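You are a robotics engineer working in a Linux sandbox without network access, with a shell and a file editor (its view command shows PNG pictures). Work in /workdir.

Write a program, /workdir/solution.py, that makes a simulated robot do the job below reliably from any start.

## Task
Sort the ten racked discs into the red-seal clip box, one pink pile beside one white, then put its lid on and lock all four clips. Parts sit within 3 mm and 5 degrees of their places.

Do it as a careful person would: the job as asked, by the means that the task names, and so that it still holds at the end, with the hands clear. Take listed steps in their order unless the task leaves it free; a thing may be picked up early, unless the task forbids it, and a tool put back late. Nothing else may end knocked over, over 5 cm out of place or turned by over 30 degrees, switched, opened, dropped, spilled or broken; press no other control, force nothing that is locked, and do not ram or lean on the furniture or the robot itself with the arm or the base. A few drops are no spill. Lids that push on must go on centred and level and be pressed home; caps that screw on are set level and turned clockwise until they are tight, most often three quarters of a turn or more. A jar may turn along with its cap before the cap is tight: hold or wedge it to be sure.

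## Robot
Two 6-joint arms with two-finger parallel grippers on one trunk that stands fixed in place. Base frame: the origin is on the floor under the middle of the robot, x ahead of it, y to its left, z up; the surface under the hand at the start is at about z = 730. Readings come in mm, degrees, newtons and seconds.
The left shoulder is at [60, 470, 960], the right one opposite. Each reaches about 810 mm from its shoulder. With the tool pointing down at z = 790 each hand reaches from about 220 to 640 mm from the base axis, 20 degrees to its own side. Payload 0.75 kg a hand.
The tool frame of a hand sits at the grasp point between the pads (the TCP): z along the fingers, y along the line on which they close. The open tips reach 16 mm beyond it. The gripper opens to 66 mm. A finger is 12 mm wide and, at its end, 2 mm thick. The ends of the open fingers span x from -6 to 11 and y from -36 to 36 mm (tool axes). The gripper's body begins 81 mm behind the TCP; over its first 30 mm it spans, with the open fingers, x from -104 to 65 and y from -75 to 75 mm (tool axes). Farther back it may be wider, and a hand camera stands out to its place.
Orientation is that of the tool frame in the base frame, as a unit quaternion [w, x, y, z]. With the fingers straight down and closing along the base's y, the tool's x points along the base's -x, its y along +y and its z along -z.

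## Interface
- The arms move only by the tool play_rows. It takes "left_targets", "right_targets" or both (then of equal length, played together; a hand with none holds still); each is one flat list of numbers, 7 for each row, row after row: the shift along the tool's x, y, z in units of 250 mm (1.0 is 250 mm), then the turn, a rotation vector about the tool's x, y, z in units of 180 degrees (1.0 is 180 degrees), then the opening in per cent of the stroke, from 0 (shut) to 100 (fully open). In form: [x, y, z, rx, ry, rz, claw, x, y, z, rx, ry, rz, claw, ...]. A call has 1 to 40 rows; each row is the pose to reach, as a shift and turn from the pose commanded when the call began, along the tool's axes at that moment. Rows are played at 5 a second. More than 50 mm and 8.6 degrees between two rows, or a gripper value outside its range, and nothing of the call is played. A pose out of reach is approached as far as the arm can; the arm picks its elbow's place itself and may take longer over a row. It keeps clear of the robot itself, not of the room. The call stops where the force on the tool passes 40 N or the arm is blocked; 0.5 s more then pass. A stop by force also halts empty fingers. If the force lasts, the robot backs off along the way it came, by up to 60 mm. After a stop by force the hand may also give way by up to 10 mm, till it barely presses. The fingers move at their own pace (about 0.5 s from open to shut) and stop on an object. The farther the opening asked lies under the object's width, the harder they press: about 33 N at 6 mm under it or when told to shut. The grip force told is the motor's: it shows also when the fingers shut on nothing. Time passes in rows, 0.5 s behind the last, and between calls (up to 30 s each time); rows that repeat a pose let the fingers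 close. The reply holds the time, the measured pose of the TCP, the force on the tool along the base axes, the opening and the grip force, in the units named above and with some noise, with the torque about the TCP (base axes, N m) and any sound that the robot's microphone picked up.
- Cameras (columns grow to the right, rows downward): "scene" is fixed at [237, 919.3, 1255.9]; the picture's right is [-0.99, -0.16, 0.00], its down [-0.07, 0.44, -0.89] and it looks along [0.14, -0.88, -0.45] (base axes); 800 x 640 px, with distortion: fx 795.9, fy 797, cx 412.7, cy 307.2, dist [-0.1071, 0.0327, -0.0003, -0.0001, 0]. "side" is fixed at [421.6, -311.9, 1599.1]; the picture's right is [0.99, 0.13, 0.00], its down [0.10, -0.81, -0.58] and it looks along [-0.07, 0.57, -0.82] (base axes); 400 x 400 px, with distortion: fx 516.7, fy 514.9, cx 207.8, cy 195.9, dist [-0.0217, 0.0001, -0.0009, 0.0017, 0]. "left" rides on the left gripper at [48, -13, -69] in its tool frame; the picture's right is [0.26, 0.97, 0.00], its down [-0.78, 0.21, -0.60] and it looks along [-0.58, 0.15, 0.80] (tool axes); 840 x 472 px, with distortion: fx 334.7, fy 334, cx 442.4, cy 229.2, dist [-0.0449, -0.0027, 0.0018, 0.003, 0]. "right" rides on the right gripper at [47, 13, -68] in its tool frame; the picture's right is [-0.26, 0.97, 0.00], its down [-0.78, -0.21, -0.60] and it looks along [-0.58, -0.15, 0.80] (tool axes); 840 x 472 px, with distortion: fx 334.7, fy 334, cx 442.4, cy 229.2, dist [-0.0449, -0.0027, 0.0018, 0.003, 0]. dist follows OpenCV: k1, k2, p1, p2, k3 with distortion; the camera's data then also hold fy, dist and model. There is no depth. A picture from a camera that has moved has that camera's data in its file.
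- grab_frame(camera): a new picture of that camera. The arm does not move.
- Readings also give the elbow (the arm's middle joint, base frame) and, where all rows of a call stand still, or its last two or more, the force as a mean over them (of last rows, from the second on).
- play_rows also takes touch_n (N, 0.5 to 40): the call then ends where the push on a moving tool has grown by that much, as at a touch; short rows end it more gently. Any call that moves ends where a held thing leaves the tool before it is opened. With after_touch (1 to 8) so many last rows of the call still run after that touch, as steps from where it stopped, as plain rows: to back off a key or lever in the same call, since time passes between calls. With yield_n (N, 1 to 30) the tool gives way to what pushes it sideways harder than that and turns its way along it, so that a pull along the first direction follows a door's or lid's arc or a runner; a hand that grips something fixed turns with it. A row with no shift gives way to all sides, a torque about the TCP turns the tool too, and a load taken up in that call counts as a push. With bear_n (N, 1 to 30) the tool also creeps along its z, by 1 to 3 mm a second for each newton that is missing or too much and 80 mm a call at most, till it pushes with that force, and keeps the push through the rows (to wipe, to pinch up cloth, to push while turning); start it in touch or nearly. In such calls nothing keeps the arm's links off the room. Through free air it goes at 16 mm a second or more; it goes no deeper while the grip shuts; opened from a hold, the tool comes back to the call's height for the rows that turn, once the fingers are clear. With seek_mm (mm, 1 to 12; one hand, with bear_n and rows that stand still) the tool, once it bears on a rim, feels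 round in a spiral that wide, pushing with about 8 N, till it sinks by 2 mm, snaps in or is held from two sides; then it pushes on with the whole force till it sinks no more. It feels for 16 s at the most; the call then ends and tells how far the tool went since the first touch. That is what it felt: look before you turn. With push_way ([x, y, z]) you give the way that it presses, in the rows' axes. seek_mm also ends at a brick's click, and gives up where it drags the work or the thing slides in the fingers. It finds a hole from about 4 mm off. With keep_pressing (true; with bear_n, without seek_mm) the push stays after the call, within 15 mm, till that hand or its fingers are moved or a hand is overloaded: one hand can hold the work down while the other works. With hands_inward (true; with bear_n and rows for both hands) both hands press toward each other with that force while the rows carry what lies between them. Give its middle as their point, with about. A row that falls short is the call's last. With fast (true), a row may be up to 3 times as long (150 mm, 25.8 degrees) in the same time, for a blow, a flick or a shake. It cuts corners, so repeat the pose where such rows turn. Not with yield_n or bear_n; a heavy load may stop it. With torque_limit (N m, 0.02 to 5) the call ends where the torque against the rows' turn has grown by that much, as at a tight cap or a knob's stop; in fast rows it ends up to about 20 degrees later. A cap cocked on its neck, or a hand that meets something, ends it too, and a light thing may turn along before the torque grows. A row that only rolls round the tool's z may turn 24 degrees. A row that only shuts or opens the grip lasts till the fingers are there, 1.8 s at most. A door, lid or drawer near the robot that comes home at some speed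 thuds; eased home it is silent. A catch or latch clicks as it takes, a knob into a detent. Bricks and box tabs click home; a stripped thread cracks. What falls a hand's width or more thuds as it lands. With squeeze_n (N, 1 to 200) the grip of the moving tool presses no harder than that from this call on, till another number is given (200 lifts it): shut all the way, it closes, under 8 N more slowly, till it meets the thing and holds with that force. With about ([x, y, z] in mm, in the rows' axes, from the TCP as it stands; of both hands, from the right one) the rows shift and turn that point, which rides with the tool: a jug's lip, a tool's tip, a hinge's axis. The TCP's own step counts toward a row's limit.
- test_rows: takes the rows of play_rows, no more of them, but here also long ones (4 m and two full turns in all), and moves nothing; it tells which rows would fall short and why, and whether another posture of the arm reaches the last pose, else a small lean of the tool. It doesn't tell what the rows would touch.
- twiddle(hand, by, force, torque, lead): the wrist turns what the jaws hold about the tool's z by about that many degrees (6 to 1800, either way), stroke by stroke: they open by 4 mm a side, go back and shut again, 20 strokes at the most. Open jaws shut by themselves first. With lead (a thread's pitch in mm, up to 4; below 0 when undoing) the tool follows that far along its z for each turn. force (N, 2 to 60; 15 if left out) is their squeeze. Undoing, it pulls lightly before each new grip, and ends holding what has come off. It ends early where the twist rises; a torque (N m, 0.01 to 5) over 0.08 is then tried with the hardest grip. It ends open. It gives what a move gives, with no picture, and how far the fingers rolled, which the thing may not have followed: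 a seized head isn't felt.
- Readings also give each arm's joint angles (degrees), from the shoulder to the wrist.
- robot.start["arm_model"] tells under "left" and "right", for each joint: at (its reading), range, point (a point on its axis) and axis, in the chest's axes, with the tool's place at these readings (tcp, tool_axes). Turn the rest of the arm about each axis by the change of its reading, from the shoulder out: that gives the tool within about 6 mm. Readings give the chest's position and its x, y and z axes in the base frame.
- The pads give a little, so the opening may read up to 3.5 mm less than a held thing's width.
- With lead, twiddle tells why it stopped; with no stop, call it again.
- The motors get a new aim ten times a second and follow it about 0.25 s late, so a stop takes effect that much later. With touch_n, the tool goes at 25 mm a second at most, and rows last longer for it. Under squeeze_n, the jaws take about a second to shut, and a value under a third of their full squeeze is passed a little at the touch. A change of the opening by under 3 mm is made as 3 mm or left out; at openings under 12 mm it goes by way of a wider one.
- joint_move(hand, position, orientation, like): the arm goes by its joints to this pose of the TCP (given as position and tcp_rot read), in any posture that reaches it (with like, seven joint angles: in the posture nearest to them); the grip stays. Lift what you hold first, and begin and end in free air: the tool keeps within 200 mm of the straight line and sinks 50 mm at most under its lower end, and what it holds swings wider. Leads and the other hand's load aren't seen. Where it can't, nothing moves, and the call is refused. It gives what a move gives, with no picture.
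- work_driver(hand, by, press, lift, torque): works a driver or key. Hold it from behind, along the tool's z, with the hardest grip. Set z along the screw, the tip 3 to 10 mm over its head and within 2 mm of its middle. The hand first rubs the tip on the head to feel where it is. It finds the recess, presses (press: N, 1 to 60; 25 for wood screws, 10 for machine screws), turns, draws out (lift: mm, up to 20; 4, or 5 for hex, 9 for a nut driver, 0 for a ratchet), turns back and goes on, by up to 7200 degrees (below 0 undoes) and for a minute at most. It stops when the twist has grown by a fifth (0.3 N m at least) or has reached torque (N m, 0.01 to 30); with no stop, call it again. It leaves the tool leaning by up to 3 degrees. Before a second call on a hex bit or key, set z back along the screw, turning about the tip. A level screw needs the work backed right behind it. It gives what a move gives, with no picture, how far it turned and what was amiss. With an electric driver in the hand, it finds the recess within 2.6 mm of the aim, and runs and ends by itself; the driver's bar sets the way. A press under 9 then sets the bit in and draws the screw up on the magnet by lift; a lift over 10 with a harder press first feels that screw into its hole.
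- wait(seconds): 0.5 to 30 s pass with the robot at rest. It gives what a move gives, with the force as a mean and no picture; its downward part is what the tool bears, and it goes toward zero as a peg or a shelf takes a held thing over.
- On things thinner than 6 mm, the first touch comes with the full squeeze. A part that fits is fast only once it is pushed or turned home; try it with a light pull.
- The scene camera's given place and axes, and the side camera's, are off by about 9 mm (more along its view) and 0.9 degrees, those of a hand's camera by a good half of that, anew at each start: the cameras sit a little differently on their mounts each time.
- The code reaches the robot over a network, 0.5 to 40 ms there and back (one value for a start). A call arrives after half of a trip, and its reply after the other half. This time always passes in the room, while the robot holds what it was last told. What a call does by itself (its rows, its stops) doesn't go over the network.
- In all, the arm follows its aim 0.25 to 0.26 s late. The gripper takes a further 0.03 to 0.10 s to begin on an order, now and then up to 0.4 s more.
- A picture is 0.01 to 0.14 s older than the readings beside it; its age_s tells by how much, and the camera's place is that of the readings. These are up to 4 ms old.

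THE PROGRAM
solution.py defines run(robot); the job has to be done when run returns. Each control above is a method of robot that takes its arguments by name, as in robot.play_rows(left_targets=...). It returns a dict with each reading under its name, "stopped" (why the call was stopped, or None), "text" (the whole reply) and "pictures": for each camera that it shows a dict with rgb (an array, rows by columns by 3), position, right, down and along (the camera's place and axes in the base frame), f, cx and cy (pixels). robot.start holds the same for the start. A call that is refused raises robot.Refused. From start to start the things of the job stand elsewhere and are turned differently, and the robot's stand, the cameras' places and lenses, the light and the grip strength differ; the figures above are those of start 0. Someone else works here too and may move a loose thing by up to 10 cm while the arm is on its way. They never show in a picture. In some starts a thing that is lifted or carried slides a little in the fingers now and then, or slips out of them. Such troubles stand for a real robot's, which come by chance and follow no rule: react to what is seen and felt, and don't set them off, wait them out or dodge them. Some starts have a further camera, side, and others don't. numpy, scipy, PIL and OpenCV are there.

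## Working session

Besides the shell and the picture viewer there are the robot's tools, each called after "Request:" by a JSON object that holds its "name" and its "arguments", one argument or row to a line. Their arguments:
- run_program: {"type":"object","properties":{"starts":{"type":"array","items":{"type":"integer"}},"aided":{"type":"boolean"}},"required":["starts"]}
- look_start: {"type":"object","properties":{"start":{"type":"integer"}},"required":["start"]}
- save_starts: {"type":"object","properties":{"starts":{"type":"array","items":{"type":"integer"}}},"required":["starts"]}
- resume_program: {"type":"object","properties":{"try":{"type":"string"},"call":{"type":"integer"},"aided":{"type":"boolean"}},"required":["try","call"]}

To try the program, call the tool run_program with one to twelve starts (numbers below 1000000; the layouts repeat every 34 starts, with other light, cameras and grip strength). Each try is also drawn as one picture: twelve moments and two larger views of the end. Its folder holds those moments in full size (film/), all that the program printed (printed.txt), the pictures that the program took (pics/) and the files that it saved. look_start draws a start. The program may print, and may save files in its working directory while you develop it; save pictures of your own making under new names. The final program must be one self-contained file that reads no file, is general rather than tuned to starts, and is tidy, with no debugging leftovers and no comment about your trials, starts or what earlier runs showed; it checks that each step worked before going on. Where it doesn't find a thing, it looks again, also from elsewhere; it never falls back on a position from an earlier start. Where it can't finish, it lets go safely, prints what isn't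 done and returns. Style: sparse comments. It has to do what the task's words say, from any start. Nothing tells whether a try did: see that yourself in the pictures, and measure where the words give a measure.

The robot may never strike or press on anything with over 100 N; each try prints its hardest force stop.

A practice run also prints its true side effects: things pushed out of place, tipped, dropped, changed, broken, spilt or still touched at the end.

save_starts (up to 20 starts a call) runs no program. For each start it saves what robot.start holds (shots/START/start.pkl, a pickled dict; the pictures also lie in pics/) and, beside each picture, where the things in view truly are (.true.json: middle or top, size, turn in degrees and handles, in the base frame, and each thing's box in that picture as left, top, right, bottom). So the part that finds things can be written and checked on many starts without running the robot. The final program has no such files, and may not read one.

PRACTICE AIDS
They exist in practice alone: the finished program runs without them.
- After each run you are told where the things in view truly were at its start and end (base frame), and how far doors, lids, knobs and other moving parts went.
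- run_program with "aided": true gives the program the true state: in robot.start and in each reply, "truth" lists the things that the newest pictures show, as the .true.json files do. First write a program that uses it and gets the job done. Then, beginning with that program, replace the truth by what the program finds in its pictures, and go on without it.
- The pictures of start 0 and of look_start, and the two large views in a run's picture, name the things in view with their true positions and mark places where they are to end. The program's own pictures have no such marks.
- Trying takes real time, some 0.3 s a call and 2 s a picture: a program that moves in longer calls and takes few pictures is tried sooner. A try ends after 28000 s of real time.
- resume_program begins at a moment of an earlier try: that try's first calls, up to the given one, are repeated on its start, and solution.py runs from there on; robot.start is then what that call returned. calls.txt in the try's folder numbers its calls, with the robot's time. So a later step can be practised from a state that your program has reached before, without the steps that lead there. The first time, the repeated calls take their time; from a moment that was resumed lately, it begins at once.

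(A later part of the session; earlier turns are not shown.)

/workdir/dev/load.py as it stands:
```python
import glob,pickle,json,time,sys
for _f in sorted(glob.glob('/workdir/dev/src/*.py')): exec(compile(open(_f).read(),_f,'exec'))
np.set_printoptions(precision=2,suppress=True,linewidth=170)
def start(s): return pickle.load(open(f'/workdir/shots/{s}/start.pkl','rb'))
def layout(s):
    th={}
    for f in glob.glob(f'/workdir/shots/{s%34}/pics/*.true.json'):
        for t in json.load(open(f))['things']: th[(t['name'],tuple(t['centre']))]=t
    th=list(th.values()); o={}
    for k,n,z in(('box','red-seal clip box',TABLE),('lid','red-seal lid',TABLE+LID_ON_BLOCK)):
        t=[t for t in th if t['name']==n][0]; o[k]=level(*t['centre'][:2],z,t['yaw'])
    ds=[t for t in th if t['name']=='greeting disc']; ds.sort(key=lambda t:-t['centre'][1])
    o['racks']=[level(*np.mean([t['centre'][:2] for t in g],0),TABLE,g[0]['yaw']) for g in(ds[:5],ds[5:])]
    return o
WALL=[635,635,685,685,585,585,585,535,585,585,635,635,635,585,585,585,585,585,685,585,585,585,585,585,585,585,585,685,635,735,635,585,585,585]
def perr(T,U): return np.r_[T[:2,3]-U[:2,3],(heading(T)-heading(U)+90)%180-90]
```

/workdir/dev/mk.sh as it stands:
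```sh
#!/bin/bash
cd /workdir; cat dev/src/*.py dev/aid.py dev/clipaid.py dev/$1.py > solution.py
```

```bash
cd /workdir; cat dev/src/*.py > solution.py; (timeout 550 python3 dev/smoke.py 0 2 6 7 2>&1 | tail -8 | cut -c1-200 & timeout 550 python3 dev/smoke.py 11 29 9 5 2>&1 | tail -8 | cut -c1-200; wait); dev/mk.sh full
```

```text
11 calls 405 t=484 cpu=9 {'pink': 6, 'white': 4} True [] [array([-34.,   0.])]
29 calls 485 t=600 cpu=11 {'pink': 6, 'white': 4} True [] []
9 calls 430 t=463 cpu=18 {'pink': 6, 'white': 4} True [] []
5 calls 424 t=441 cpu=20 {'pink': 6, 'white': 4} True [] []
0 calls 416 t=449 cpu=9 {'pink': 6, 'white': 4} True [] []
2 calls 489 t=600 cpu=11 {'pink': 6, 'white': 4} True [] []
6 calls 413 t=446 cpu=18 {'pink': 6, 'white': 4} True [] [array([-9.,  0.])]
7 calls 420 t=486 cpu=21 {'pink': 6, 'white': 4} True [] [array([-16.,   0.])]
```

Request:
{"name": "run_program", "arguments": {
  "starts": [113,111,108,116,118,119,120,122,123,124,126,127],
  "aided": true
}}

```text
start 113: the program ran to its end; ended at 687 s after 540 calls; force stops 0; side effects: none; picture: runs/062_start113/film.png
truly, at the start (base frame, mm): red-seal clip box middle [365.0, 33.0, 760.0], turned 25.0 degrees; greeting disc middle [292.0, 302.0, 775.0], turned -111.0 degrees; greeting disc middle [325.0, 289.0, 775.0], turned -111.0 degrees; greeting disc middle [359.0, 276.0, 775.0], turned -111.0 degrees; greeting disc middle [392.0, 263.0, 775.0], turned -111.0 degrees; greeting disc middle [426.0, 250.0, 775.0], turned -111.0 degrees; greeting disc middle [434.0, -159.0, 775.0], turned -88.0 degrees; greeting disc middle [470.0, -157.0, 775.0], turned -88.0 degrees; greeting disc middle [506.0, -156.0, 775.0], turned -88.0 degrees; greeting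 disc middle [542.0, -154.0, 775.0], turned -88.0 degrees; greeting disc middle [578.0, -153.0, 775.0], turned -88.0 degrees; red-seal lid middle [542.0, 19.0, 776.0], turned -93.0 degrees; red lid four-dot clip middle [477.0, 22.0, 780.0], turned to 0.0 degrees (shut 90.0, open 0.0); disc rack middle [359.0, 276.0, 744.0], turned -111.0 degrees; red lid three-dot clip middle [546.0, 111.0, 780.0], turned to 0.0 degrees (shut 90.0, open 0.0); disc rack middle [506.0, -156.0, 744.0], turned -88.0 degrees
truly, at the end (base frame, mm): red-seal clip box middle [364.0, 32.0, 760.0], turned 25.0 degrees; greeting disc middle [395.0, 48.0, 736.0], turned -72.0 degrees; greeting disc middle [331.0, 18.0, 735.0], turned -58.0 degrees; greeting disc middle [395.0, 45.0, 733.0], turned -72.0 degrees; greeting disc middle [395.0, 49.0, 735.0], turned -75.0 degrees; greeting disc middle [331.0, 17.0, 733.0], turned -57.0 degrees; greeting disc middle [331.0, 18.0, 737.0], turned -57.0 degrees; greeting disc middle [397.0, 47.0, 737.0], turned -73.0 degrees; greeting disc middle [330.0, 18.0, 736.0], turned -72.0 degrees; greeting disc middle [396.0, 48.0, 739.0], turned -77.0 degrees; greeting disc middle [551.0, -153.0, 775.0], turned -88.0 degrees; red-seal lid middle [542.0, 19.0, 776.0], turned -93.0 degrees; disc rack middle [359.0, 275.0, 744.0], turned -111.0 degrees
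truly, parts that move: red lid four-dot clip turns from 90 (shut) to 0 (open) degrees: 0 at the start, 0 to 0 on the way, 0 at the end; red lid three-dot clip turns from 90 (shut) to 0 (open) degrees: 0 at the start, 0 to 0 on the way, 0 at the end; red lid one-dot clip turns from 90 (shut) to 0 (open) degrees: 0 at the start, 0 to 0 on the way, 0 at the end; red lid two-dot clip turns from 90 (shut) to 0 (open) degrees: 0 at the start, 0 to 0 on the way, 0 at the end
Trying again: a straight move is out of the arm's reach
Not done: 1 of the discs are not on their piles.
Not done: the lid is not on the box.
Not done: 4 of the clips are not locked.

start 111: the program ran to its end; ended at 668 s after 534 calls; force stops 0; side effects: none; picture: runs/062_start111/film.png
truly, at the start (base frame, mm): red-seal clip box middle [338.0, 102.0, 760.0], turned -42.0 degrees; greeting disc middle [340.0, 297.0, 775.0], turned -67.0 degrees; greeting disc middle [373.0, 311.0, 775.0], turned -67.0 degrees; greeting disc middle [406.0, 325.0, 775.0], turned -67.0 degrees; greeting disc middle [440.0, 339.0, 775.0], turned -67.0 degrees; greeting disc middle [473.0, 353.0, 775.0], turned -67.0 degrees; greeting disc middle [228.0, -94.0, 775.0], turned -99.0 degrees; greeting disc middle [263.0, -100.0, 775.0], turned -99.0 degrees; greeting disc middle [299.0, -106.0, 775.0], turned -99.0 degrees; greeting disc middle [334.0, -112.0, 775.0], turned -99.0 degrees; greeting disc middle [370.0, -118.0, 775.0], turned -99.0 degrees; red-seal lid middle [493.0, 10.0, 776.0], turned -111.0 degrees; red lid one-dot clip middle [460.0, -76.0, 780.0], turned to 0.0 degrees (shut 90.0, open 0.0); red lid four-dot clip middle [433.0, 33.0, 780.0], turned to 0.0 degrees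 (shut 90.0, open 0.0); disc rack middle [299.0, -106.0, 744.0], turned -99.0 degrees; disc rack middle [406.0, 325.0, 744.0], turned -67.0 degrees
truly, at the end (base frame, mm): red-seal clip box middle [327.0, 97.0, 760.0], turned -29.0 degrees; greeting disc middle [294.0, 110.0, 734.0], turned -118.0 degrees; greeting disc middle [354.0, 77.0, 734.0], turned -125.0 degrees; greeting disc middle [293.0, 110.0, 733.0], turned -115.0 degrees; greeting disc middle [294.0, 111.0, 736.0], turned -111.0 degrees; greeting disc middle [355.0, 77.0, 736.0], turned -127.0 degrees; greeting disc middle [353.0, 73.0, 739.0], turned -108.0 degrees; greeting disc middle [293.0, 110.0, 737.0], turned -129.0 degrees; greeting disc middle [355.0, 77.0, 737.0], turned -111.0 degrees; greeting disc middle [294.0, 111.0, 739.0], turned -141.0 degrees; greeting disc middle [293.0, 110.0, 740.0], turned -155.0 degrees; red-seal lid middle [326.0, 97.0, 792.0], turned -29.0 degrees; disc rack middle [406.0, 326.0, 744.0], turned -68.0 degrees; red lid three-dot clip middle [254.0, 137.0, 785.0], turned to 90.0 degrees (shut 90.0, open 0.0)
truly, parts that move: red lid one-dot clip turns from 90 (shut) to 0 (open) degrees: 0 at the start, 0 to 90 on the way, 90 at the end; red lid four-dot clip turns from 90 (shut) to 0 (open) degrees: 0 at the start, 0 to 90 on the way, 90 at the end; red lid three-dot clip turns from 90 (shut) to 0 (open) degrees: 0 at the start, 0 to 90 on the way, 90 at the end; red lid two-dot clip turns from 90 (shut) to 0 (open) degrees: 0 at the start, 0 to 90 on the way, 90 at the end
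Perhaps not done: the pink pile was not seen lying in its place.

start 108: the program ran to its end; ended at 803 s after 611 calls; force stops 0; side effects: none; picture: runs/062_start108/film.png
truly, at the start (base frame, mm): red-seal clip box middle [309.0, 195.0, 760.0], turned 151.0 degrees; greeting disc middle [365.0, 343.0, 775.0], turned -83.0 degrees; greeting disc middle [401.0, 347.0, 775.0], turned -83.0 degrees; greeting disc middle [437.0, 351.0, 775.0], turned -83.0 degrees; greeting disc middle [473.0, 356.0, 775.0], turned -83.0 degrees; greeting disc middle [508.0, 360.0, 775.0], turned -83.0 degrees; greeting disc middle [287.0, -50.0, 775.0], turned -112.0 degrees; greeting disc middle [320.0, -63.0, 775.0], turned -112.0 degrees; greeting disc middle [354.0, -77.0, 775.0], turned -112.0 degrees; greeting disc middle [387.0, -90.0, 775.0], turned -112.0 degrees; greeting disc middle [420.0, -104.0, 775.0], turned -112.0 degrees; red-seal lid middle [473.0, 120.0, 776.0], turned -98.0 degrees; red lid one-dot clip middle [460.0, 28.0, 780.0], turned to 0.0 degrees (shut 90.0, open 0.0); red lid four-dot clip middle [408.0, 129.0, 780.0], turned to 0.0 degrees (shut 90.0, open 0.0); disc rack middle [354.0, -77.0, 744.0], turned -112.0 degrees; lid block middle [473.0, 120.0, 752.0], turned -98.0 degrees
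truly, at the end (base frame, mm): red-seal clip box middle [316.0, 189.0, 760.0], turned 150.0 degrees; greeting disc middle [286.0, 207.0, 736.0], turned -113.0 degrees; greeting disc middle [347.0, 172.0, 733.0], turned -128.0 degrees; greeting disc middle [285.0, 207.0, 733.0], turned -113.0 degrees; greeting disc middle [285.0, 207.0, 734.0], turned -113.0 degrees; greeting disc middle [346.0, 170.0, 737.0], turned -98.0 degrees; greeting disc middle [347.0, 172.0, 735.0], turned -111.0 degrees; greeting disc middle [285.0, 207.0, 737.0], turned -143.0 degrees; greeting disc middle [347.0, 171.0, 736.0], turned -98.0 degrees; greeting disc middle [286.0, 207.0, 739.0], turned -152.0 degrees; greeting disc middle [285.0, 206.0, 740.0], turned -68.0 degrees; red-seal lid middle [316.0, 189.0, 792.0], turned -30.0 degrees; red lid three-dot clip middle [244.0, 231.0, 785.0], turned to 90.0 degrees (shut 90.0, open 0.0); red lid two-dot clip middle [344.0, 237.0, 785.0], turned to 90.0 degrees (shut 90.0, open 0.0); disc rack middle [435.0, 352.0, 744.0], turned -84.0 degrees; red lid four-dot clip middle [288.0, 141.0, 785.0], turned to 90.0 degrees (shut 90.0, open 0.0)
truly, parts that move: red lid one-dot clip turns from 90 (shut) to 0 (open) degrees: 0 at the start, 0 to 90 on the way, 90 at the end; red lid four-dot clip turns from 90 (shut) to 0 (open) degrees: 0 at the start, 0 to 90 on the way, 90 at the end; red lid three-dot clip turns from 90 (shut) to 0 (open) degrees: 0 at the start, 0 to 90 on the way, 90 at the end; red lid two-dot clip turns from 90 (shut) to 0 (open) degrees: 0 at the start, 0 to 90 on the way, 90 at the end
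Trying again: the lid is not seated
Trying again: the left arm did not get there (stopped in row 5 (left hand): the held thing left the tool; the commanded pose is now the measured one)

start 116: the program ran to its end; ended at 818 s after 592 calls; force stops 0; side effects: none; picture: runs/062_start116/film.png
truly, at the start (base frame, mm): red-seal clip box middle [324.0, 28.0, 760.0], turned 53.0 degrees; greeting disc middle [350.0, 302.0, 775.0], turned -118.0 degrees; greeting disc middle [381.0, 285.0, 775.0], turned -118.0 degrees; greeting disc middle [413.0, 268.0, 775.0], turned -118.0 degrees; greeting disc middle [445.0, 252.0, 775.0], turned -118.0 degrees; greeting disc middle [477.0, 235.0, 775.0], turned -118.0 degrees; greeting disc middle [253.0, -128.0, 775.0], turned -97.0 degrees; greeting disc middle [289.0, -133.0, 775.0], turned -97.0 degrees; greeting disc middle [325.0, -138.0, 775.0], turned -97.0 degrees; greeting disc middle [360.0, -142.0, 775.0], turned -97.0 degrees; greeting disc middle [396.0, -147.0, 775.0], turned -97.0 degrees; red-seal lid middle [514.0, 71.0, 776.0], turned -91.0 degrees; disc rack middle [325.0, -138.0, 744.0], turned -97.0 degrees; red lid one-dot clip middle [513.0, -22.0, 780.0], turned to 0.0 degrees (shut 90.0, open 0.0); red lid four-dot clip middle [449.0, 72.0, 780.0], turned to 0.0 degrees (shut 90.0, open 0.0); lid block middle [514.0, 71.0, 752.0], turned -91.0 degrees
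truly, at the end (base frame, mm): red-seal clip box middle [321.0, 34.0, 760.0], turned 55.0 degrees; greeting disc middle [340.0, 63.0, 736.0], turned 152.0 degrees; greeting disc middle [299.0, 7.0, 735.0], turned 137.0 degrees; greeting disc middle [340.0, 64.0, 733.0], turned -43.0 degrees; greeting disc middle [341.0, 63.0, 734.0], turned 152.0 degrees; greeting disc middle [299.0, 7.0, 733.0], turned 137.0 degrees; greeting disc middle [299.0, 6.0, 736.0], turned -59.0 degrees; greeting disc middle [341.0, 63.0, 737.0], turned 121.0 degrees; greeting disc middle [299.0, 7.0, 737.0], turned 167.0 degrees; greeting disc middle [343.0, 62.0, 739.0], turned -44.0 degrees; greeting disc middle [341.0, 63.0, 740.0], turned -45.0 degrees; red-seal lid middle [321.0, 34.0, 792.0], turned -125.0 degrees; disc rack middle [414.0, 269.0, 744.0], turned -117.0 degrees
truly, parts that move: red lid one-dot clip turns from 90 (shut) to 0 (open) degrees: 0 at the start, 0 to 90 on the way, 90 at the end; red lid four-dot clip turns from 90 (shut) to 0 (open) degrees: 0 at the start, 0 to 90 on the way, 90 at the end; red lid three-dot clip turns from 90 (shut) to 0 (open) degrees: 0 at the start, 0 to 90 on the way, 90 at the end; red lid two-dot clip turns from 90 (shut) to 0 (open) degrees: 0 at the start, 0 to 90 on the way, 90 at the end
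Trying again: the lid is not seated

start 118: the program ran to its end; ended at 676 s after 523 calls; force stops 0; side effects: none; picture: runs/062_start118/film.png
truly, at the start (base frame, mm): red-seal clip box middle [327.0, -34.0, 760.0], turned 20.0 degrees; greeting disc middle [244.0, 202.0, 775.0], turned -95.0 degrees; greeting disc middle [280.0, 199.0, 775.0], turned -95.0 degrees; greeting disc middle [316.0, 195.0, 775.0], turned -95.0 degrees; greeting disc middle [352.0, 192.0, 775.0], turned -95.0 degrees; greeting disc middle [387.0, 189.0, 775.0], turned -95.0 degrees; greeting disc middle [324.0, -233.0, 775.0], turned -86.0 degrees; greeting disc middle [360.0, -231.0, 775.0], turned -86.0 degrees; greeting disc middle [396.0, -228.0, 775.0], turned -86.0 degrees; greeting disc middle [432.0, -226.0, 775.0], turned -86.0 degrees; greeting disc middle [468.0, -224.0, 775.0], turned -86.0 degrees; red-seal lid middle [511.0, -45.0, 776.0], turned -103.0 degrees; red lid four-dot clip middle [447.0, -30.0, 780.0], turned to 0.0 degrees (shut 90.0, open 0.0); red lid three-dot clip middle [531.0, 45.0, 780.0], turned to 0.0 degrees (shut 90.0, open 0.0); disc rack middle [396.0, -228.0, 744.0], turned -86.0 degrees; disc rack middle [316.0, 195.0, 744.0], turned -95.0 degrees
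truly, at the end (base frame, mm): red-seal clip box middle [325.0, -30.0, 760.0], turned 21.0 degrees; greeting disc middle [357.0, -17.0, 736.0], turned -75.0 degrees; greeting disc middle [291.0, -42.0, 735.0], turned -61.0 degrees; greeting disc middle [358.0, -19.0, 733.0], turned -76.0 degrees; greeting disc middle [357.0, -16.0, 734.0], turned -75.0 degrees; greeting disc middle [291.0, -42.0, 733.0], turned -61.0 degrees; greeting disc middle [291.0, -43.0, 737.0], turned -61.0 degrees; greeting disc middle [357.0, -17.0, 737.0], turned -77.0 degrees; greeting disc middle [291.0, -44.0, 736.0], turned -61.0 degrees; greeting disc middle [357.0, -17.0, 740.0], turned -76.0 degrees; greeting disc middle [356.0, -17.0, 739.0], turned -79.0 degrees; red-seal lid middle [325.0, -30.0, 792.0], turned -160.0 degrees; disc rack middle [399.0, -228.0, 744.0], turned -86.0 degrees; disc rack middle [313.0, 196.0, 744.0], turned -95.0 degrees
truly, parts that move: red lid four-dot clip turns from 90 (shut) to 0 (open) degrees: 0 at the start, 0 to 90 on the way, 90 at the end; red lid three-dot clip turns from 90 (shut) to 0 (open) degrees: 0 at the start, 0 to 90 on the way, 90 at the end; red lid one-dot clip turns from 90 (shut) to 0 (open) degrees: 0 at the start, 0 to 90 on the way, 90 at the end; red lid two-dot clip turns from 90 (shut) to 0 (open) degrees: 0 at the start, 0 to 90 on the way, 90 at the end

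start 119: the program ran to its end; ended at 676 s after 502 calls; force stops 0; side effects: none; picture: runs/062_start119/film.png
truly, at the start (base frame, mm): red-seal clip box middle [358.0, 193.0, 760.0], turned -84.0 degrees; greeting disc middle [265.0, 352.0, 775.0], turned -75.0 degrees; greeting disc middle [300.0, 361.0, 775.0], turned -75.0 degrees; greeting disc middle [335.0, 371.0, 775.0], turned -75.0 degrees; greeting disc middle [370.0, 380.0, 775.0], turned -75.0 degrees; greeting disc middle [404.0, 389.0, 775.0], turned -75.0 degrees; greeting disc middle [261.0, 45.0, 775.0], turned -98.0 degrees; greeting disc middle [296.0, 40.0, 775.0], turned -98.0 degrees; greeting disc middle [332.0, 35.0, 775.0], turned -98.0 degrees; greeting disc middle [368.0, 30.0, 775.0], turned -98.0 degrees; greeting disc middle [403.0, 25.0, 775.0], turned -98.0 degrees; red-seal lid middle [493.0, 197.0, 776.0], turned -84.0 degrees; disc rack middle [332.0, 35.0, 744.0], turned -98.0 degrees; red lid four-dot clip middle [429.0, 191.0, 780.0], turned to 0.0 degrees (shut 90.0, open 0.0); red lid one-dot clip middle [503.0, 105.0, 780.0], turned to 0.0 degrees (shut 90.0, open 0.0); red lid three-dot clip middle [484.0, 289.0, 780.0], turned to 0.0 degrees (shut 90.0, open 0.0)
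truly, at the end (base frame, mm): red-seal clip box middle [353.0, 191.0, 760.0], turned -82.0 degrees; greeting disc middle [347.0, 227.0, 740.0], turned 1.0 degrees; greeting disc middle [358.0, 156.0, 735.0], turned 16.0 degrees; greeting disc middle [348.0, 227.0, 733.0], turned 0.0 degrees; greeting disc middle [347.0, 226.0, 739.0], turned 1.0 degrees; greeting disc middle [359.0, 156.0, 736.0], turned 16.0 degrees; greeting disc middle [358.0, 155.0, 737.0], turned 16.0 degrees; greeting disc middle [348.0, 226.0, 736.0], turned 1.0 degrees; greeting disc middle [359.0, 156.0, 733.0], turned 16.0 degrees; greeting disc middle [347.0, 226.0, 734.0], turned -2.0 degrees; greeting disc middle [347.0, 227.0, 737.0], turned 2.0 degrees; red-seal lid middle [353.0, 191.0, 792.0], turned -82.0 degrees; disc rack middle [335.0, 371.0, 744.0], turned -76.0 degrees; red lid three-dot clip middle [341.0, 273.0, 785.0], turned to 90.0 degrees (shut 90.0, open 0.0); red lid four-dot clip middle [298.0, 183.0, 785.0], turned to 90.0 degrees (shut 90.0, open 0.0); red lid two-dot clip middle [407.0, 199.0, 785.0], turned to 90.0 degrees (shut 90.0, open 0.0)
truly, parts that move: red lid four-dot clip turns from 90 (shut) to 0 (open) degrees: 0 at the start, 0 to 90 on the way, 90 at the end; red lid one-dot clip turns from 90 (shut) to 0 (open) degrees: 0 at the start, 0 to 90 on the way, 90 at the end; red lid three-dot clip turns from 90 (shut) to 0 (open) degrees: 0 at the start, 0 to 90 on the way, 90 at the end; red lid two-dot clip turns from 90 (shut) to 0 (open) degrees: 0 at the start, 0 to 90 on the way, 90 at the end

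start 120: the program ran to its end; ended at 796 s after 580 calls; force stops 0; side effects: none; picture: runs/062_start120/film.png
truly, at the start (base frame, mm): red-seal clip box middle [400.0, 172.0, 760.0], turned 60.0 degrees; greeting disc middle [344.0, 351.0, 775.0], turned -94.0 degrees; greeting disc middle [380.0, 349.0, 775.0], turned -94.0 degrees; greeting disc middle [416.0, 347.0, 775.0], turned -94.0 degrees; greeting disc middle [452.0, 344.0, 775.0], turned -94.0 degrees; greeting disc middle [488.0, 342.0, 775.0], turned -94.0 degrees; greeting disc middle [371.0, -83.0, 775.0], turned -116.0 degrees; greeting disc middle [403.0, -98.0, 775.0], turned -116.0 degrees; greeting disc middle [436.0, -114.0, 775.0], turned -116.0 degrees; greeting disc middle [468.0, -130.0, 775.0], turned -116.0 degrees; greeting disc middle [500.0, -146.0, 775.0], turned -116.0 degrees; red-seal lid middle [585.0, 112.0, 776.0], turned -88.0 degrees; disc rack middle [416.0, 347.0, 744.0], turned -94.0 degrees; red lid three-dot clip middle [583.0, 205.0, 780.0], turned to 0.0 degrees (shut 90.0, open 0.0); red lid four-dot clip middle [520.0, 110.0, 780.0], turned to 0.0 degrees (shut 90.0, open 0.0); disc rack middle [436.0, -114.0, 744.0], turned -116.0 degrees
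truly, at the end (base frame, mm): red-seal clip box middle [403.0, 170.0, 760.0], turned 60.0 degrees; greeting disc middle [423.0, 200.0, 736.0], turned -37.0 degrees; greeting disc middle [386.0, 140.0, 735.0], turned -21.0 degrees; greeting disc middle [423.0, 200.0, 733.0], turned -36.0 degrees; greeting disc middle [423.0, 200.0, 734.0], turned -37.0 degrees; greeting disc middle [386.0, 139.0, 733.0], turned -22.0 degrees; greeting disc middle [386.0, 139.0, 736.0], turned -84.0 degrees; greeting disc middle [424.0, 200.0, 740.0], turned -157.0 degrees; greeting disc middle [385.0, 139.0, 737.0], turned 98.0 degrees; greeting disc middle [423.0, 200.0, 737.0], turned -157.0 degrees; greeting disc middle [423.0, 201.0, 739.0], turned -156.0 degrees; red-seal lid middle [403.0, 170.0, 792.0], turned 60.0 degrees; disc rack middle [416.0, 347.0, 744.0], turned -93.0 degrees; red lid two-dot clip middle [355.0, 198.0, 785.0], turned to 90.0 degrees (shut 90.0, open 0.0); red lid one-dot clip middle [444.0, 242.0, 785.0], turned to 90.0 degrees (shut 90.0, open 0.0)
truly, parts that move: red lid three-dot clip turns from 90 (shut) to 0 (open) degrees: 0 at the start, 0 to 90 on the way, 90 at the end; red lid four-dot clip turns from 90 (shut) to 0 (open) degrees: 0 at the start, 0 to 90 on the way, 90 at the end; red lid one-dot clip turns from 90 (shut) to 0 (open) degrees: 0 at the start, 0 to 90 on the way, 90 at the end; red lid two-dot clip turns from 90 (shut) to 0 (open) degrees: 0 at the start, 0 to 90 on the way, 90 at the end

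start 122: the program ran to its end; ended at 641 s after 487 calls; force stops 0; side effects: none; picture: runs/062_start122/film.png
truly, at the start (base frame, mm): red-seal clip box middle [352.0, 151.0, 760.0], turned -81.0 degrees; greeting disc middle [352.0, 358.0, 775.0], turned -95.0 degrees; greeting disc middle [388.0, 355.0, 775.0], turned -95.0 degrees; greeting disc middle [424.0, 352.0, 775.0], turned -95.0 degrees; greeting disc middle [460.0, 349.0, 775.0], turned -95.0 degrees; greeting disc middle [496.0, 345.0, 775.0], turned -95.0 degrees; greeting disc middle [296.0, 0.0, 775.0], turned -90.0 degrees; greeting disc middle [332.0, 0.0, 775.0], turned -90.0 degrees; greeting disc middle [368.0, 0.0, 775.0], turned -90.0 degrees; greeting disc middle [404.0, 0.0, 775.0], turned -90.0 degrees; greeting disc middle [440.0, -1.0, 775.0], turned -90.0 degrees; red-seal lid middle [487.0, 164.0, 776.0], turned -81.0 degrees; red lid three-dot clip middle [472.0, 255.0, 780.0], turned to 0.0 degrees (shut 90.0, open 0.0); disc rack middle [424.0, 352.0, 744.0], turned -95.0 degrees; disc rack middle [368.0, 0.0, 744.0], turned -90.0 degrees; red lid four-dot clip middle [423.0, 153.0, 780.0], turned to 0.0 degrees (shut 90.0, open 0.0)
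truly, at the end (base frame, mm): red-seal clip box middle [350.0, 148.0, 760.0], turned -77.0 degrees; greeting disc middle [342.0, 182.0, 736.0], turned -160.0 degrees; greeting disc middle [356.0, 113.0, 735.0], turned -175.0 degrees; greeting disc middle [342.0, 183.0, 733.0], turned -160.0 degrees; greeting disc middle [343.0, 182.0, 734.0], turned -161.0 degrees; greeting disc middle [357.0, 113.0, 737.0], turned -172.0 degrees; greeting disc middle [356.0, 113.0, 733.0], turned 21.0 degrees; greeting disc middle [341.0, 182.0, 739.0], turned 15.0 degrees; greeting disc middle [357.0, 113.0, 736.0], turned 9.0 degrees; greeting disc middle [342.0, 182.0, 737.0], turned 15.0 degrees; greeting disc middle [341.0, 182.0, 740.0], turned 22.0 degrees; red-seal lid middle [350.0, 148.0, 792.0], turned -77.0 degrees; red lid three-dot clip middle [332.0, 229.0, 785.0], turned to 90.0 degrees (shut 90.0, open 0.0); disc rack middle [425.0, 352.0, 744.0], turned -95.0 degrees
truly, parts that move: red lid three-dot clip turns from 90 (shut) to 0 (open) degrees: 0 at the start, 0 to 90 on the way, 90 at the end; red lid four-dot clip turns from 90 (shut) to 0 (open) degrees: 0 at the start, 0 to 90 on the way, 90 at the end; red lid one-dot clip turns from 90 (shut) to 0 (open) degrees: 0 at the start, 0 to 90 on the way, 90 at the end; red lid two-dot clip turns from 90 (shut) to 0 (open) degrees: 0 at the start, 0 to 90 on the way, 90 at the end

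start 123: the program ran to its end; ended at 668 s after 505 calls; force stops 0; side effects: none; picture: runs/062_start123/film.png
truly, at the start (base frame, mm): red-seal clip box middle [311.0, 50.0, 760.0], turned 148.0 degrees; greeting disc middle [349.0, 252.0, 775.0], turned -111.0 degrees; greeting disc middle [382.0, 239.0, 775.0], turned -111.0 degrees; greeting disc middle [416.0, 226.0, 775.0], turned -111.0 degrees; greeting disc middle [449.0, 212.0, 775.0], turned -111.0 degrees; greeting disc middle [483.0, 199.0, 775.0], turned -111.0 degrees; greeting disc middle [339.0, -179.0, 775.0], turned -64.0 degrees; greeting disc middle [371.0, -163.0, 775.0], turned -64.0 degrees; greeting disc middle [404.0, -147.0, 775.0], turned -64.0 degrees; greeting disc middle [436.0, -131.0, 775.0], turned -64.0 degrees; greeting disc middle [468.0, -115.0, 775.0], turned -64.0 degrees; red-seal lid middle [489.0, 40.0, 776.0], turned -91.0 degrees; red lid four-dot clip middle [424.0, 42.0, 780.0], turned to 0.0 degrees (shut 90.0, open 0.0); red lid three-dot clip middle [491.0, 133.0, 780.0], turned to 0.0 degrees (shut 90.0, open 0.0); disc rack middle [404.0, -147.0, 744.0], turned -64.0 degrees; disc rack middle [416.0, 226.0, 744.0], turned -111.0 degrees
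truly, at the end (base frame, mm): red-seal clip box middle [314.0, 48.0, 760.0], turned 148.0 degrees; greeting disc middle [284.0, 66.0, 736.0], turned -114.0 degrees; greeting disc middle [345.0, 29.0, 735.0], turned -130.0 degrees; greeting disc middle [284.0, 66.0, 733.0], turned -115.0 degrees; greeting disc middle [284.0, 66.0, 734.0], turned -114.0 degrees; greeting disc middle [346.0, 30.0, 733.0], turned -130.0 degrees; greeting disc middle [344.0, 28.0, 737.0], turned -86.0 degrees; greeting disc middle [284.0, 65.0, 737.0], turned -158.0 degrees; greeting disc middle [345.0, 28.0, 736.0], turned -84.0 degrees; greeting disc middle [284.0, 66.0, 739.0], turned -157.0 degrees; greeting disc middle [284.0, 66.0, 740.0], turned -156.0 degrees; red-seal lid middle [314.0, 48.0, 792.0], turned -32.0 degrees
truly, parts that move: red lid four-dot clip turns from 90 (shut) to 0 (open) degrees: 0 at the start, 0 to 90 on the way, 90 at the end; red lid three-dot clip turns from 90 (shut) to 0 (open) degrees: 0 at the start, 0 to 90 on the way, 90 at the end; red lid one-dot clip turns from 90 (shut) to 0 (open) degrees: 0 at the start, 0 to 90 on the way, 90 at the end; red lid two-dot clip turns from 90 (shut) to 0 (open) degrees: 0 at the start, 0 to 90 on the way, 90 at the end

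start 124: the program ran to its end; ended at 683 s after 516 calls; force stops 0; side effects: none; picture: runs/062_start124/film.png
truly, at the start (base frame, mm): red-seal clip box middle [318.0, 154.0, 760.0], turned -137.0 degrees; greeting disc middle [250.0, 364.0, 775.0], turned -89.0 degrees; greeting disc middle [286.0, 365.0, 775.0], turned -89.0 degrees; greeting disc middle [322.0, 365.0, 775.0], turned -89.0 degrees; greeting disc middle [358.0, 365.0, 775.0], turned -89.0 degrees; greeting disc middle [394.0, 366.0, 775.0], turned -89.0 degrees; greeting disc middle [351.0, -27.0, 775.0], turned -95.0 degrees; greeting disc middle [387.0, -30.0, 775.0], turned -95.0 degrees; greeting disc middle [423.0, -33.0, 775.0], turned -95.0 degrees; greeting disc middle [459.0, -36.0, 775.0], turned -95.0 degrees; greeting disc middle [495.0, -39.0, 775.0], turned -95.0 degrees; red-seal lid middle [489.0, 143.0, 776.0], turned -104.0 degrees; red lid one-dot clip middle [467.0, 53.0, 780.0], turned to 0.0 degrees (shut 90.0, open 0.0); disc rack middle [423.0, -33.0, 744.0], turned -95.0 degrees; red lid four-dot clip middle [426.0, 158.0, 780.0], turned to 0.0 degrees (shut 90.0, open 0.0); red lid three-dot clip middle [510.0, 233.0, 780.0], turned to 0.0 degrees (shut 90.0, open 0.0)
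truly, at the end (base frame, mm): red-seal clip box middle [327.0, 153.0, 760.0], turned -135.0 degrees; greeting disc middle [352.0, 178.0, 736.0], turned -53.0 degrees; greeting disc middle [301.0, 128.0, 735.0], turned -38.0 degrees; greeting disc middle [353.0, 178.0, 733.0], turned -52.0 degrees; greeting disc middle [353.0, 177.0, 734.0], turned -50.0 degrees; greeting disc middle [302.0, 127.0, 733.0], turned -37.0 degrees; greeting disc middle [302.0, 127.0, 736.0], turned -58.0 degrees; greeting disc middle [352.0, 178.0, 737.0], turned -23.0 degrees; greeting disc middle [302.0, 127.0, 737.0], turned -63.0 degrees; greeting disc middle [353.0, 177.0, 739.0], turned -18.0 degrees; greeting disc middle [352.0, 178.0, 740.0], turned 169.0 degrees; red-seal lid middle [327.0, 153.0, 792.0], turned 45.0 degrees; disc rack middle [324.0, 365.0, 744.0], turned -89.0 degrees; red lid two-dot clip middle [288.0, 192.0, 785.0], turned to 90.0 degrees (shut 90.0, open 0.0); red lid one-dot clip middle [385.0, 211.0, 785.0], turned to 90.0 degrees (shut 90.0, open 0.0)
truly, parts that move: red lid one-dot clip turns from 90 (shut) to 0 (open) degrees: 0 at the start, 0 to 90 on the way, 90 at the end; red lid four-dot clip turns from 90 (shut) to 0 (open) degrees: 0 at the start, 0 to 90 on the way, 90 at the end; red lid three-dot clip turns from 90 (shut) to 0 (open) degrees: 0 at the start, 0 to 90 on the way, 90 at the end; red lid two-dot clip turns from 90 (shut) to 0 (open) degrees: 0 at the start, 0 to 90 on the way, 90 at the end

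start 126: the program ran to its end; ended at 732 s after 551 calls; force stops 0; side effects: none; picture: runs/062_start126/film.png
truly, at the start (base frame, mm): red-seal clip box middle [298.0, 48.0, 760.0], turned -57.0 degrees; greeting disc middle [356.0, 212.0, 775.0], turned -53.0 degrees; greeting disc middle [385.0, 234.0, 775.0], turned -53.0 degrees; greeting disc middle [413.0, 256.0, 775.0], turned -53.0 degrees; greeting disc middle [442.0, 278.0, 775.0], turned -53.0 degrees; greeting disc middle [471.0, 300.0, 775.0], turned -53.0 degrees; greeting disc middle [245.0, -145.0, 775.0], turned -87.0 degrees; greeting disc middle [281.0, -143.0, 775.0], turned -87.0 degrees; greeting disc middle [317.0, -141.0, 775.0], turned -87.0 degrees; greeting disc middle [353.0, -140.0, 775.0], turned -87.0 degrees; greeting disc middle [389.0, -138.0, 775.0], turned -87.0 degrees; red-seal lid middle [484.0, 56.0, 776.0], turned -93.0 degrees; red lid four-dot clip middle [419.0, 59.0, 780.0], turned to 0.0 degrees (shut 90.0, open 0.0); red lid three-dot clip middle [488.0, 149.0, 780.0], turned to 0.0 degrees (shut 90.0, open 0.0); lid block middle [484.0, 56.0, 752.0], turned -93.0 degrees; disc rack middle [413.0, 256.0, 744.0], turned -53.0 degrees
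truly, at the end (base frame, mm): red-seal clip box middle [303.0, 47.0, 760.0], turned -56.0 degrees; greeting disc middle [283.0, 76.0, 734.0], turned -139.0 degrees; greeting disc middle [322.0, 17.0, 733.0], turned 43.0 degrees; greeting disc middle [283.0, 76.0, 733.0], turned -139.0 degrees; greeting disc middle [284.0, 76.0, 736.0], turned -139.0 degrees; greeting disc middle [323.0, 18.0, 735.0], turned 42.0 degrees; greeting disc middle [323.0, 18.0, 737.0], turned -124.0 degrees; greeting disc middle [283.0, 76.0, 737.0], turned -171.0 degrees; greeting disc middle [323.0, 18.0, 736.0], turned 11.0 degrees; greeting disc middle [282.0, 75.0, 739.0], turned -173.0 degrees; greeting disc middle [283.0, 76.0, 740.0], turned 178.0 degrees; red-seal lid middle [303.0, 47.0, 792.0], turned 124.0 degrees; disc rack middle [414.0, 256.0, 744.0], turned -53.0 degrees
truly, parts that move: red lid four-dot clip turns from 90 (shut) to 0 (open) degrees: 0 at the start, 0 to 90 on the way, 90 at the end; red lid three-dot clip turns from 90 (shut) to 0 (open) degrees: 0 at the start, 0 to 90 on the way, 90 at the end; red lid one-dot clip turns from 90 (shut) to 0 (open) degrees: 0 at the start, 0 to 90 on the way, 90 at the end; red lid two-dot clip turns from 90 (shut) to 0 (open) degrees: 0 at the start, 0 to 90 on the way, 90 at the end

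start 127: the program ran to its end; ended at 647 s after 497 calls; force stops 0; side effects: none; picture: runs/062_start127/film.png
truly, at the start (base frame, mm): red-seal clip box middle [325.0, 152.0, 760.0], turned 136.0 degrees; greeting disc middle [289.0, 365.0, 775.0], turned -83.0 degrees; greeting disc middle [325.0, 369.0, 775.0], turned -83.0 degrees; greeting disc middle [361.0, 374.0, 775.0], turned -83.0 degrees; greeting disc middle [396.0, 378.0, 775.0], turned -83.0 degrees; greeting disc middle [432.0, 382.0, 775.0], turned -83.0 degrees; greeting disc middle [259.0, -16.0, 775.0], turned -94.0 degrees; greeting disc middle [295.0, -18.0, 775.0], turned -94.0 degrees; greeting disc middle [331.0, -21.0, 775.0], turned -94.0 degrees; greeting disc middle [367.0, -24.0, 775.0], turned -94.0 degrees; greeting disc middle [403.0, -26.0, 775.0], turned -94.0 degrees; red-seal lid middle [503.0, 188.0, 776.0], turned -91.0 degrees; disc rack middle [331.0, -21.0, 744.0], turned -94.0 degrees; disc rack middle [361.0, 374.0, 744.0], turned -83.0 degrees; red lid four-dot clip middle [438.0, 188.0, 780.0], turned to 0.0 degrees (shut 90.0, open 0.0); red lid three-dot clip middle [504.0, 280.0, 780.0], turned to 0.0 degrees (shut 90.0, open 0.0)
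truly, at the end (base frame, mm): red-seal clip box middle [324.0, 148.0, 760.0], turned 137.0 degrees; greeting disc middle [300.0, 172.0, 736.0], turned -126.0 degrees; greeting disc middle [348.0, 122.0, 735.0], turned -141.0 degrees; greeting disc middle [299.0, 171.0, 733.0], turned -126.0 degrees; greeting disc middle [298.0, 171.0, 734.0], turned -126.0 degrees; greeting disc middle [349.0, 122.0, 736.0], turned -142.0 degrees; greeting disc middle [350.0, 123.0, 737.0], turned -142.0 degrees; greeting disc middle [298.0, 170.0, 739.0], turned -138.0 degrees; greeting disc middle [349.0, 122.0, 733.0], turned -141.0 degrees; greeting disc middle [299.0, 171.0, 737.0], turned -137.0 degrees; greeting disc middle [300.0, 172.0, 740.0], turned -144.0 degrees; red-seal lid middle [324.0, 148.0, 792.0], turned -43.0 degrees; disc rack middle [363.0, 374.0, 744.0], turned -83.0 degrees; red lid three-dot clip middle [264.0, 205.0, 785.0], turned to 90.0 degrees (shut 90.0, open 0.0); red lid two-dot clip middle [362.0, 188.0, 785.0], turned to 90.0 degrees (shut 90.0, open 0.0)
truly, parts that move: red lid four-dot clip turns from 90 (shut) to 0 (open) degrees: 0 at the start, 0 to 90 on the way, 90 at the end; red lid three-dot clip turns from 90 (shut) to 0 (open) degrees: 0 at the start, 0 to 90 on the way, 90 at the end; red lid one-dot clip turns from 90 (shut) to 0 (open) degrees: 0 at the start, 0 to 90 on the way, 90 at the end; red lid two-dot clip turns from 90 (shut) to 0 (open) degrees: 0 at the start, 0 to 90 on the way, 90 at the end
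```

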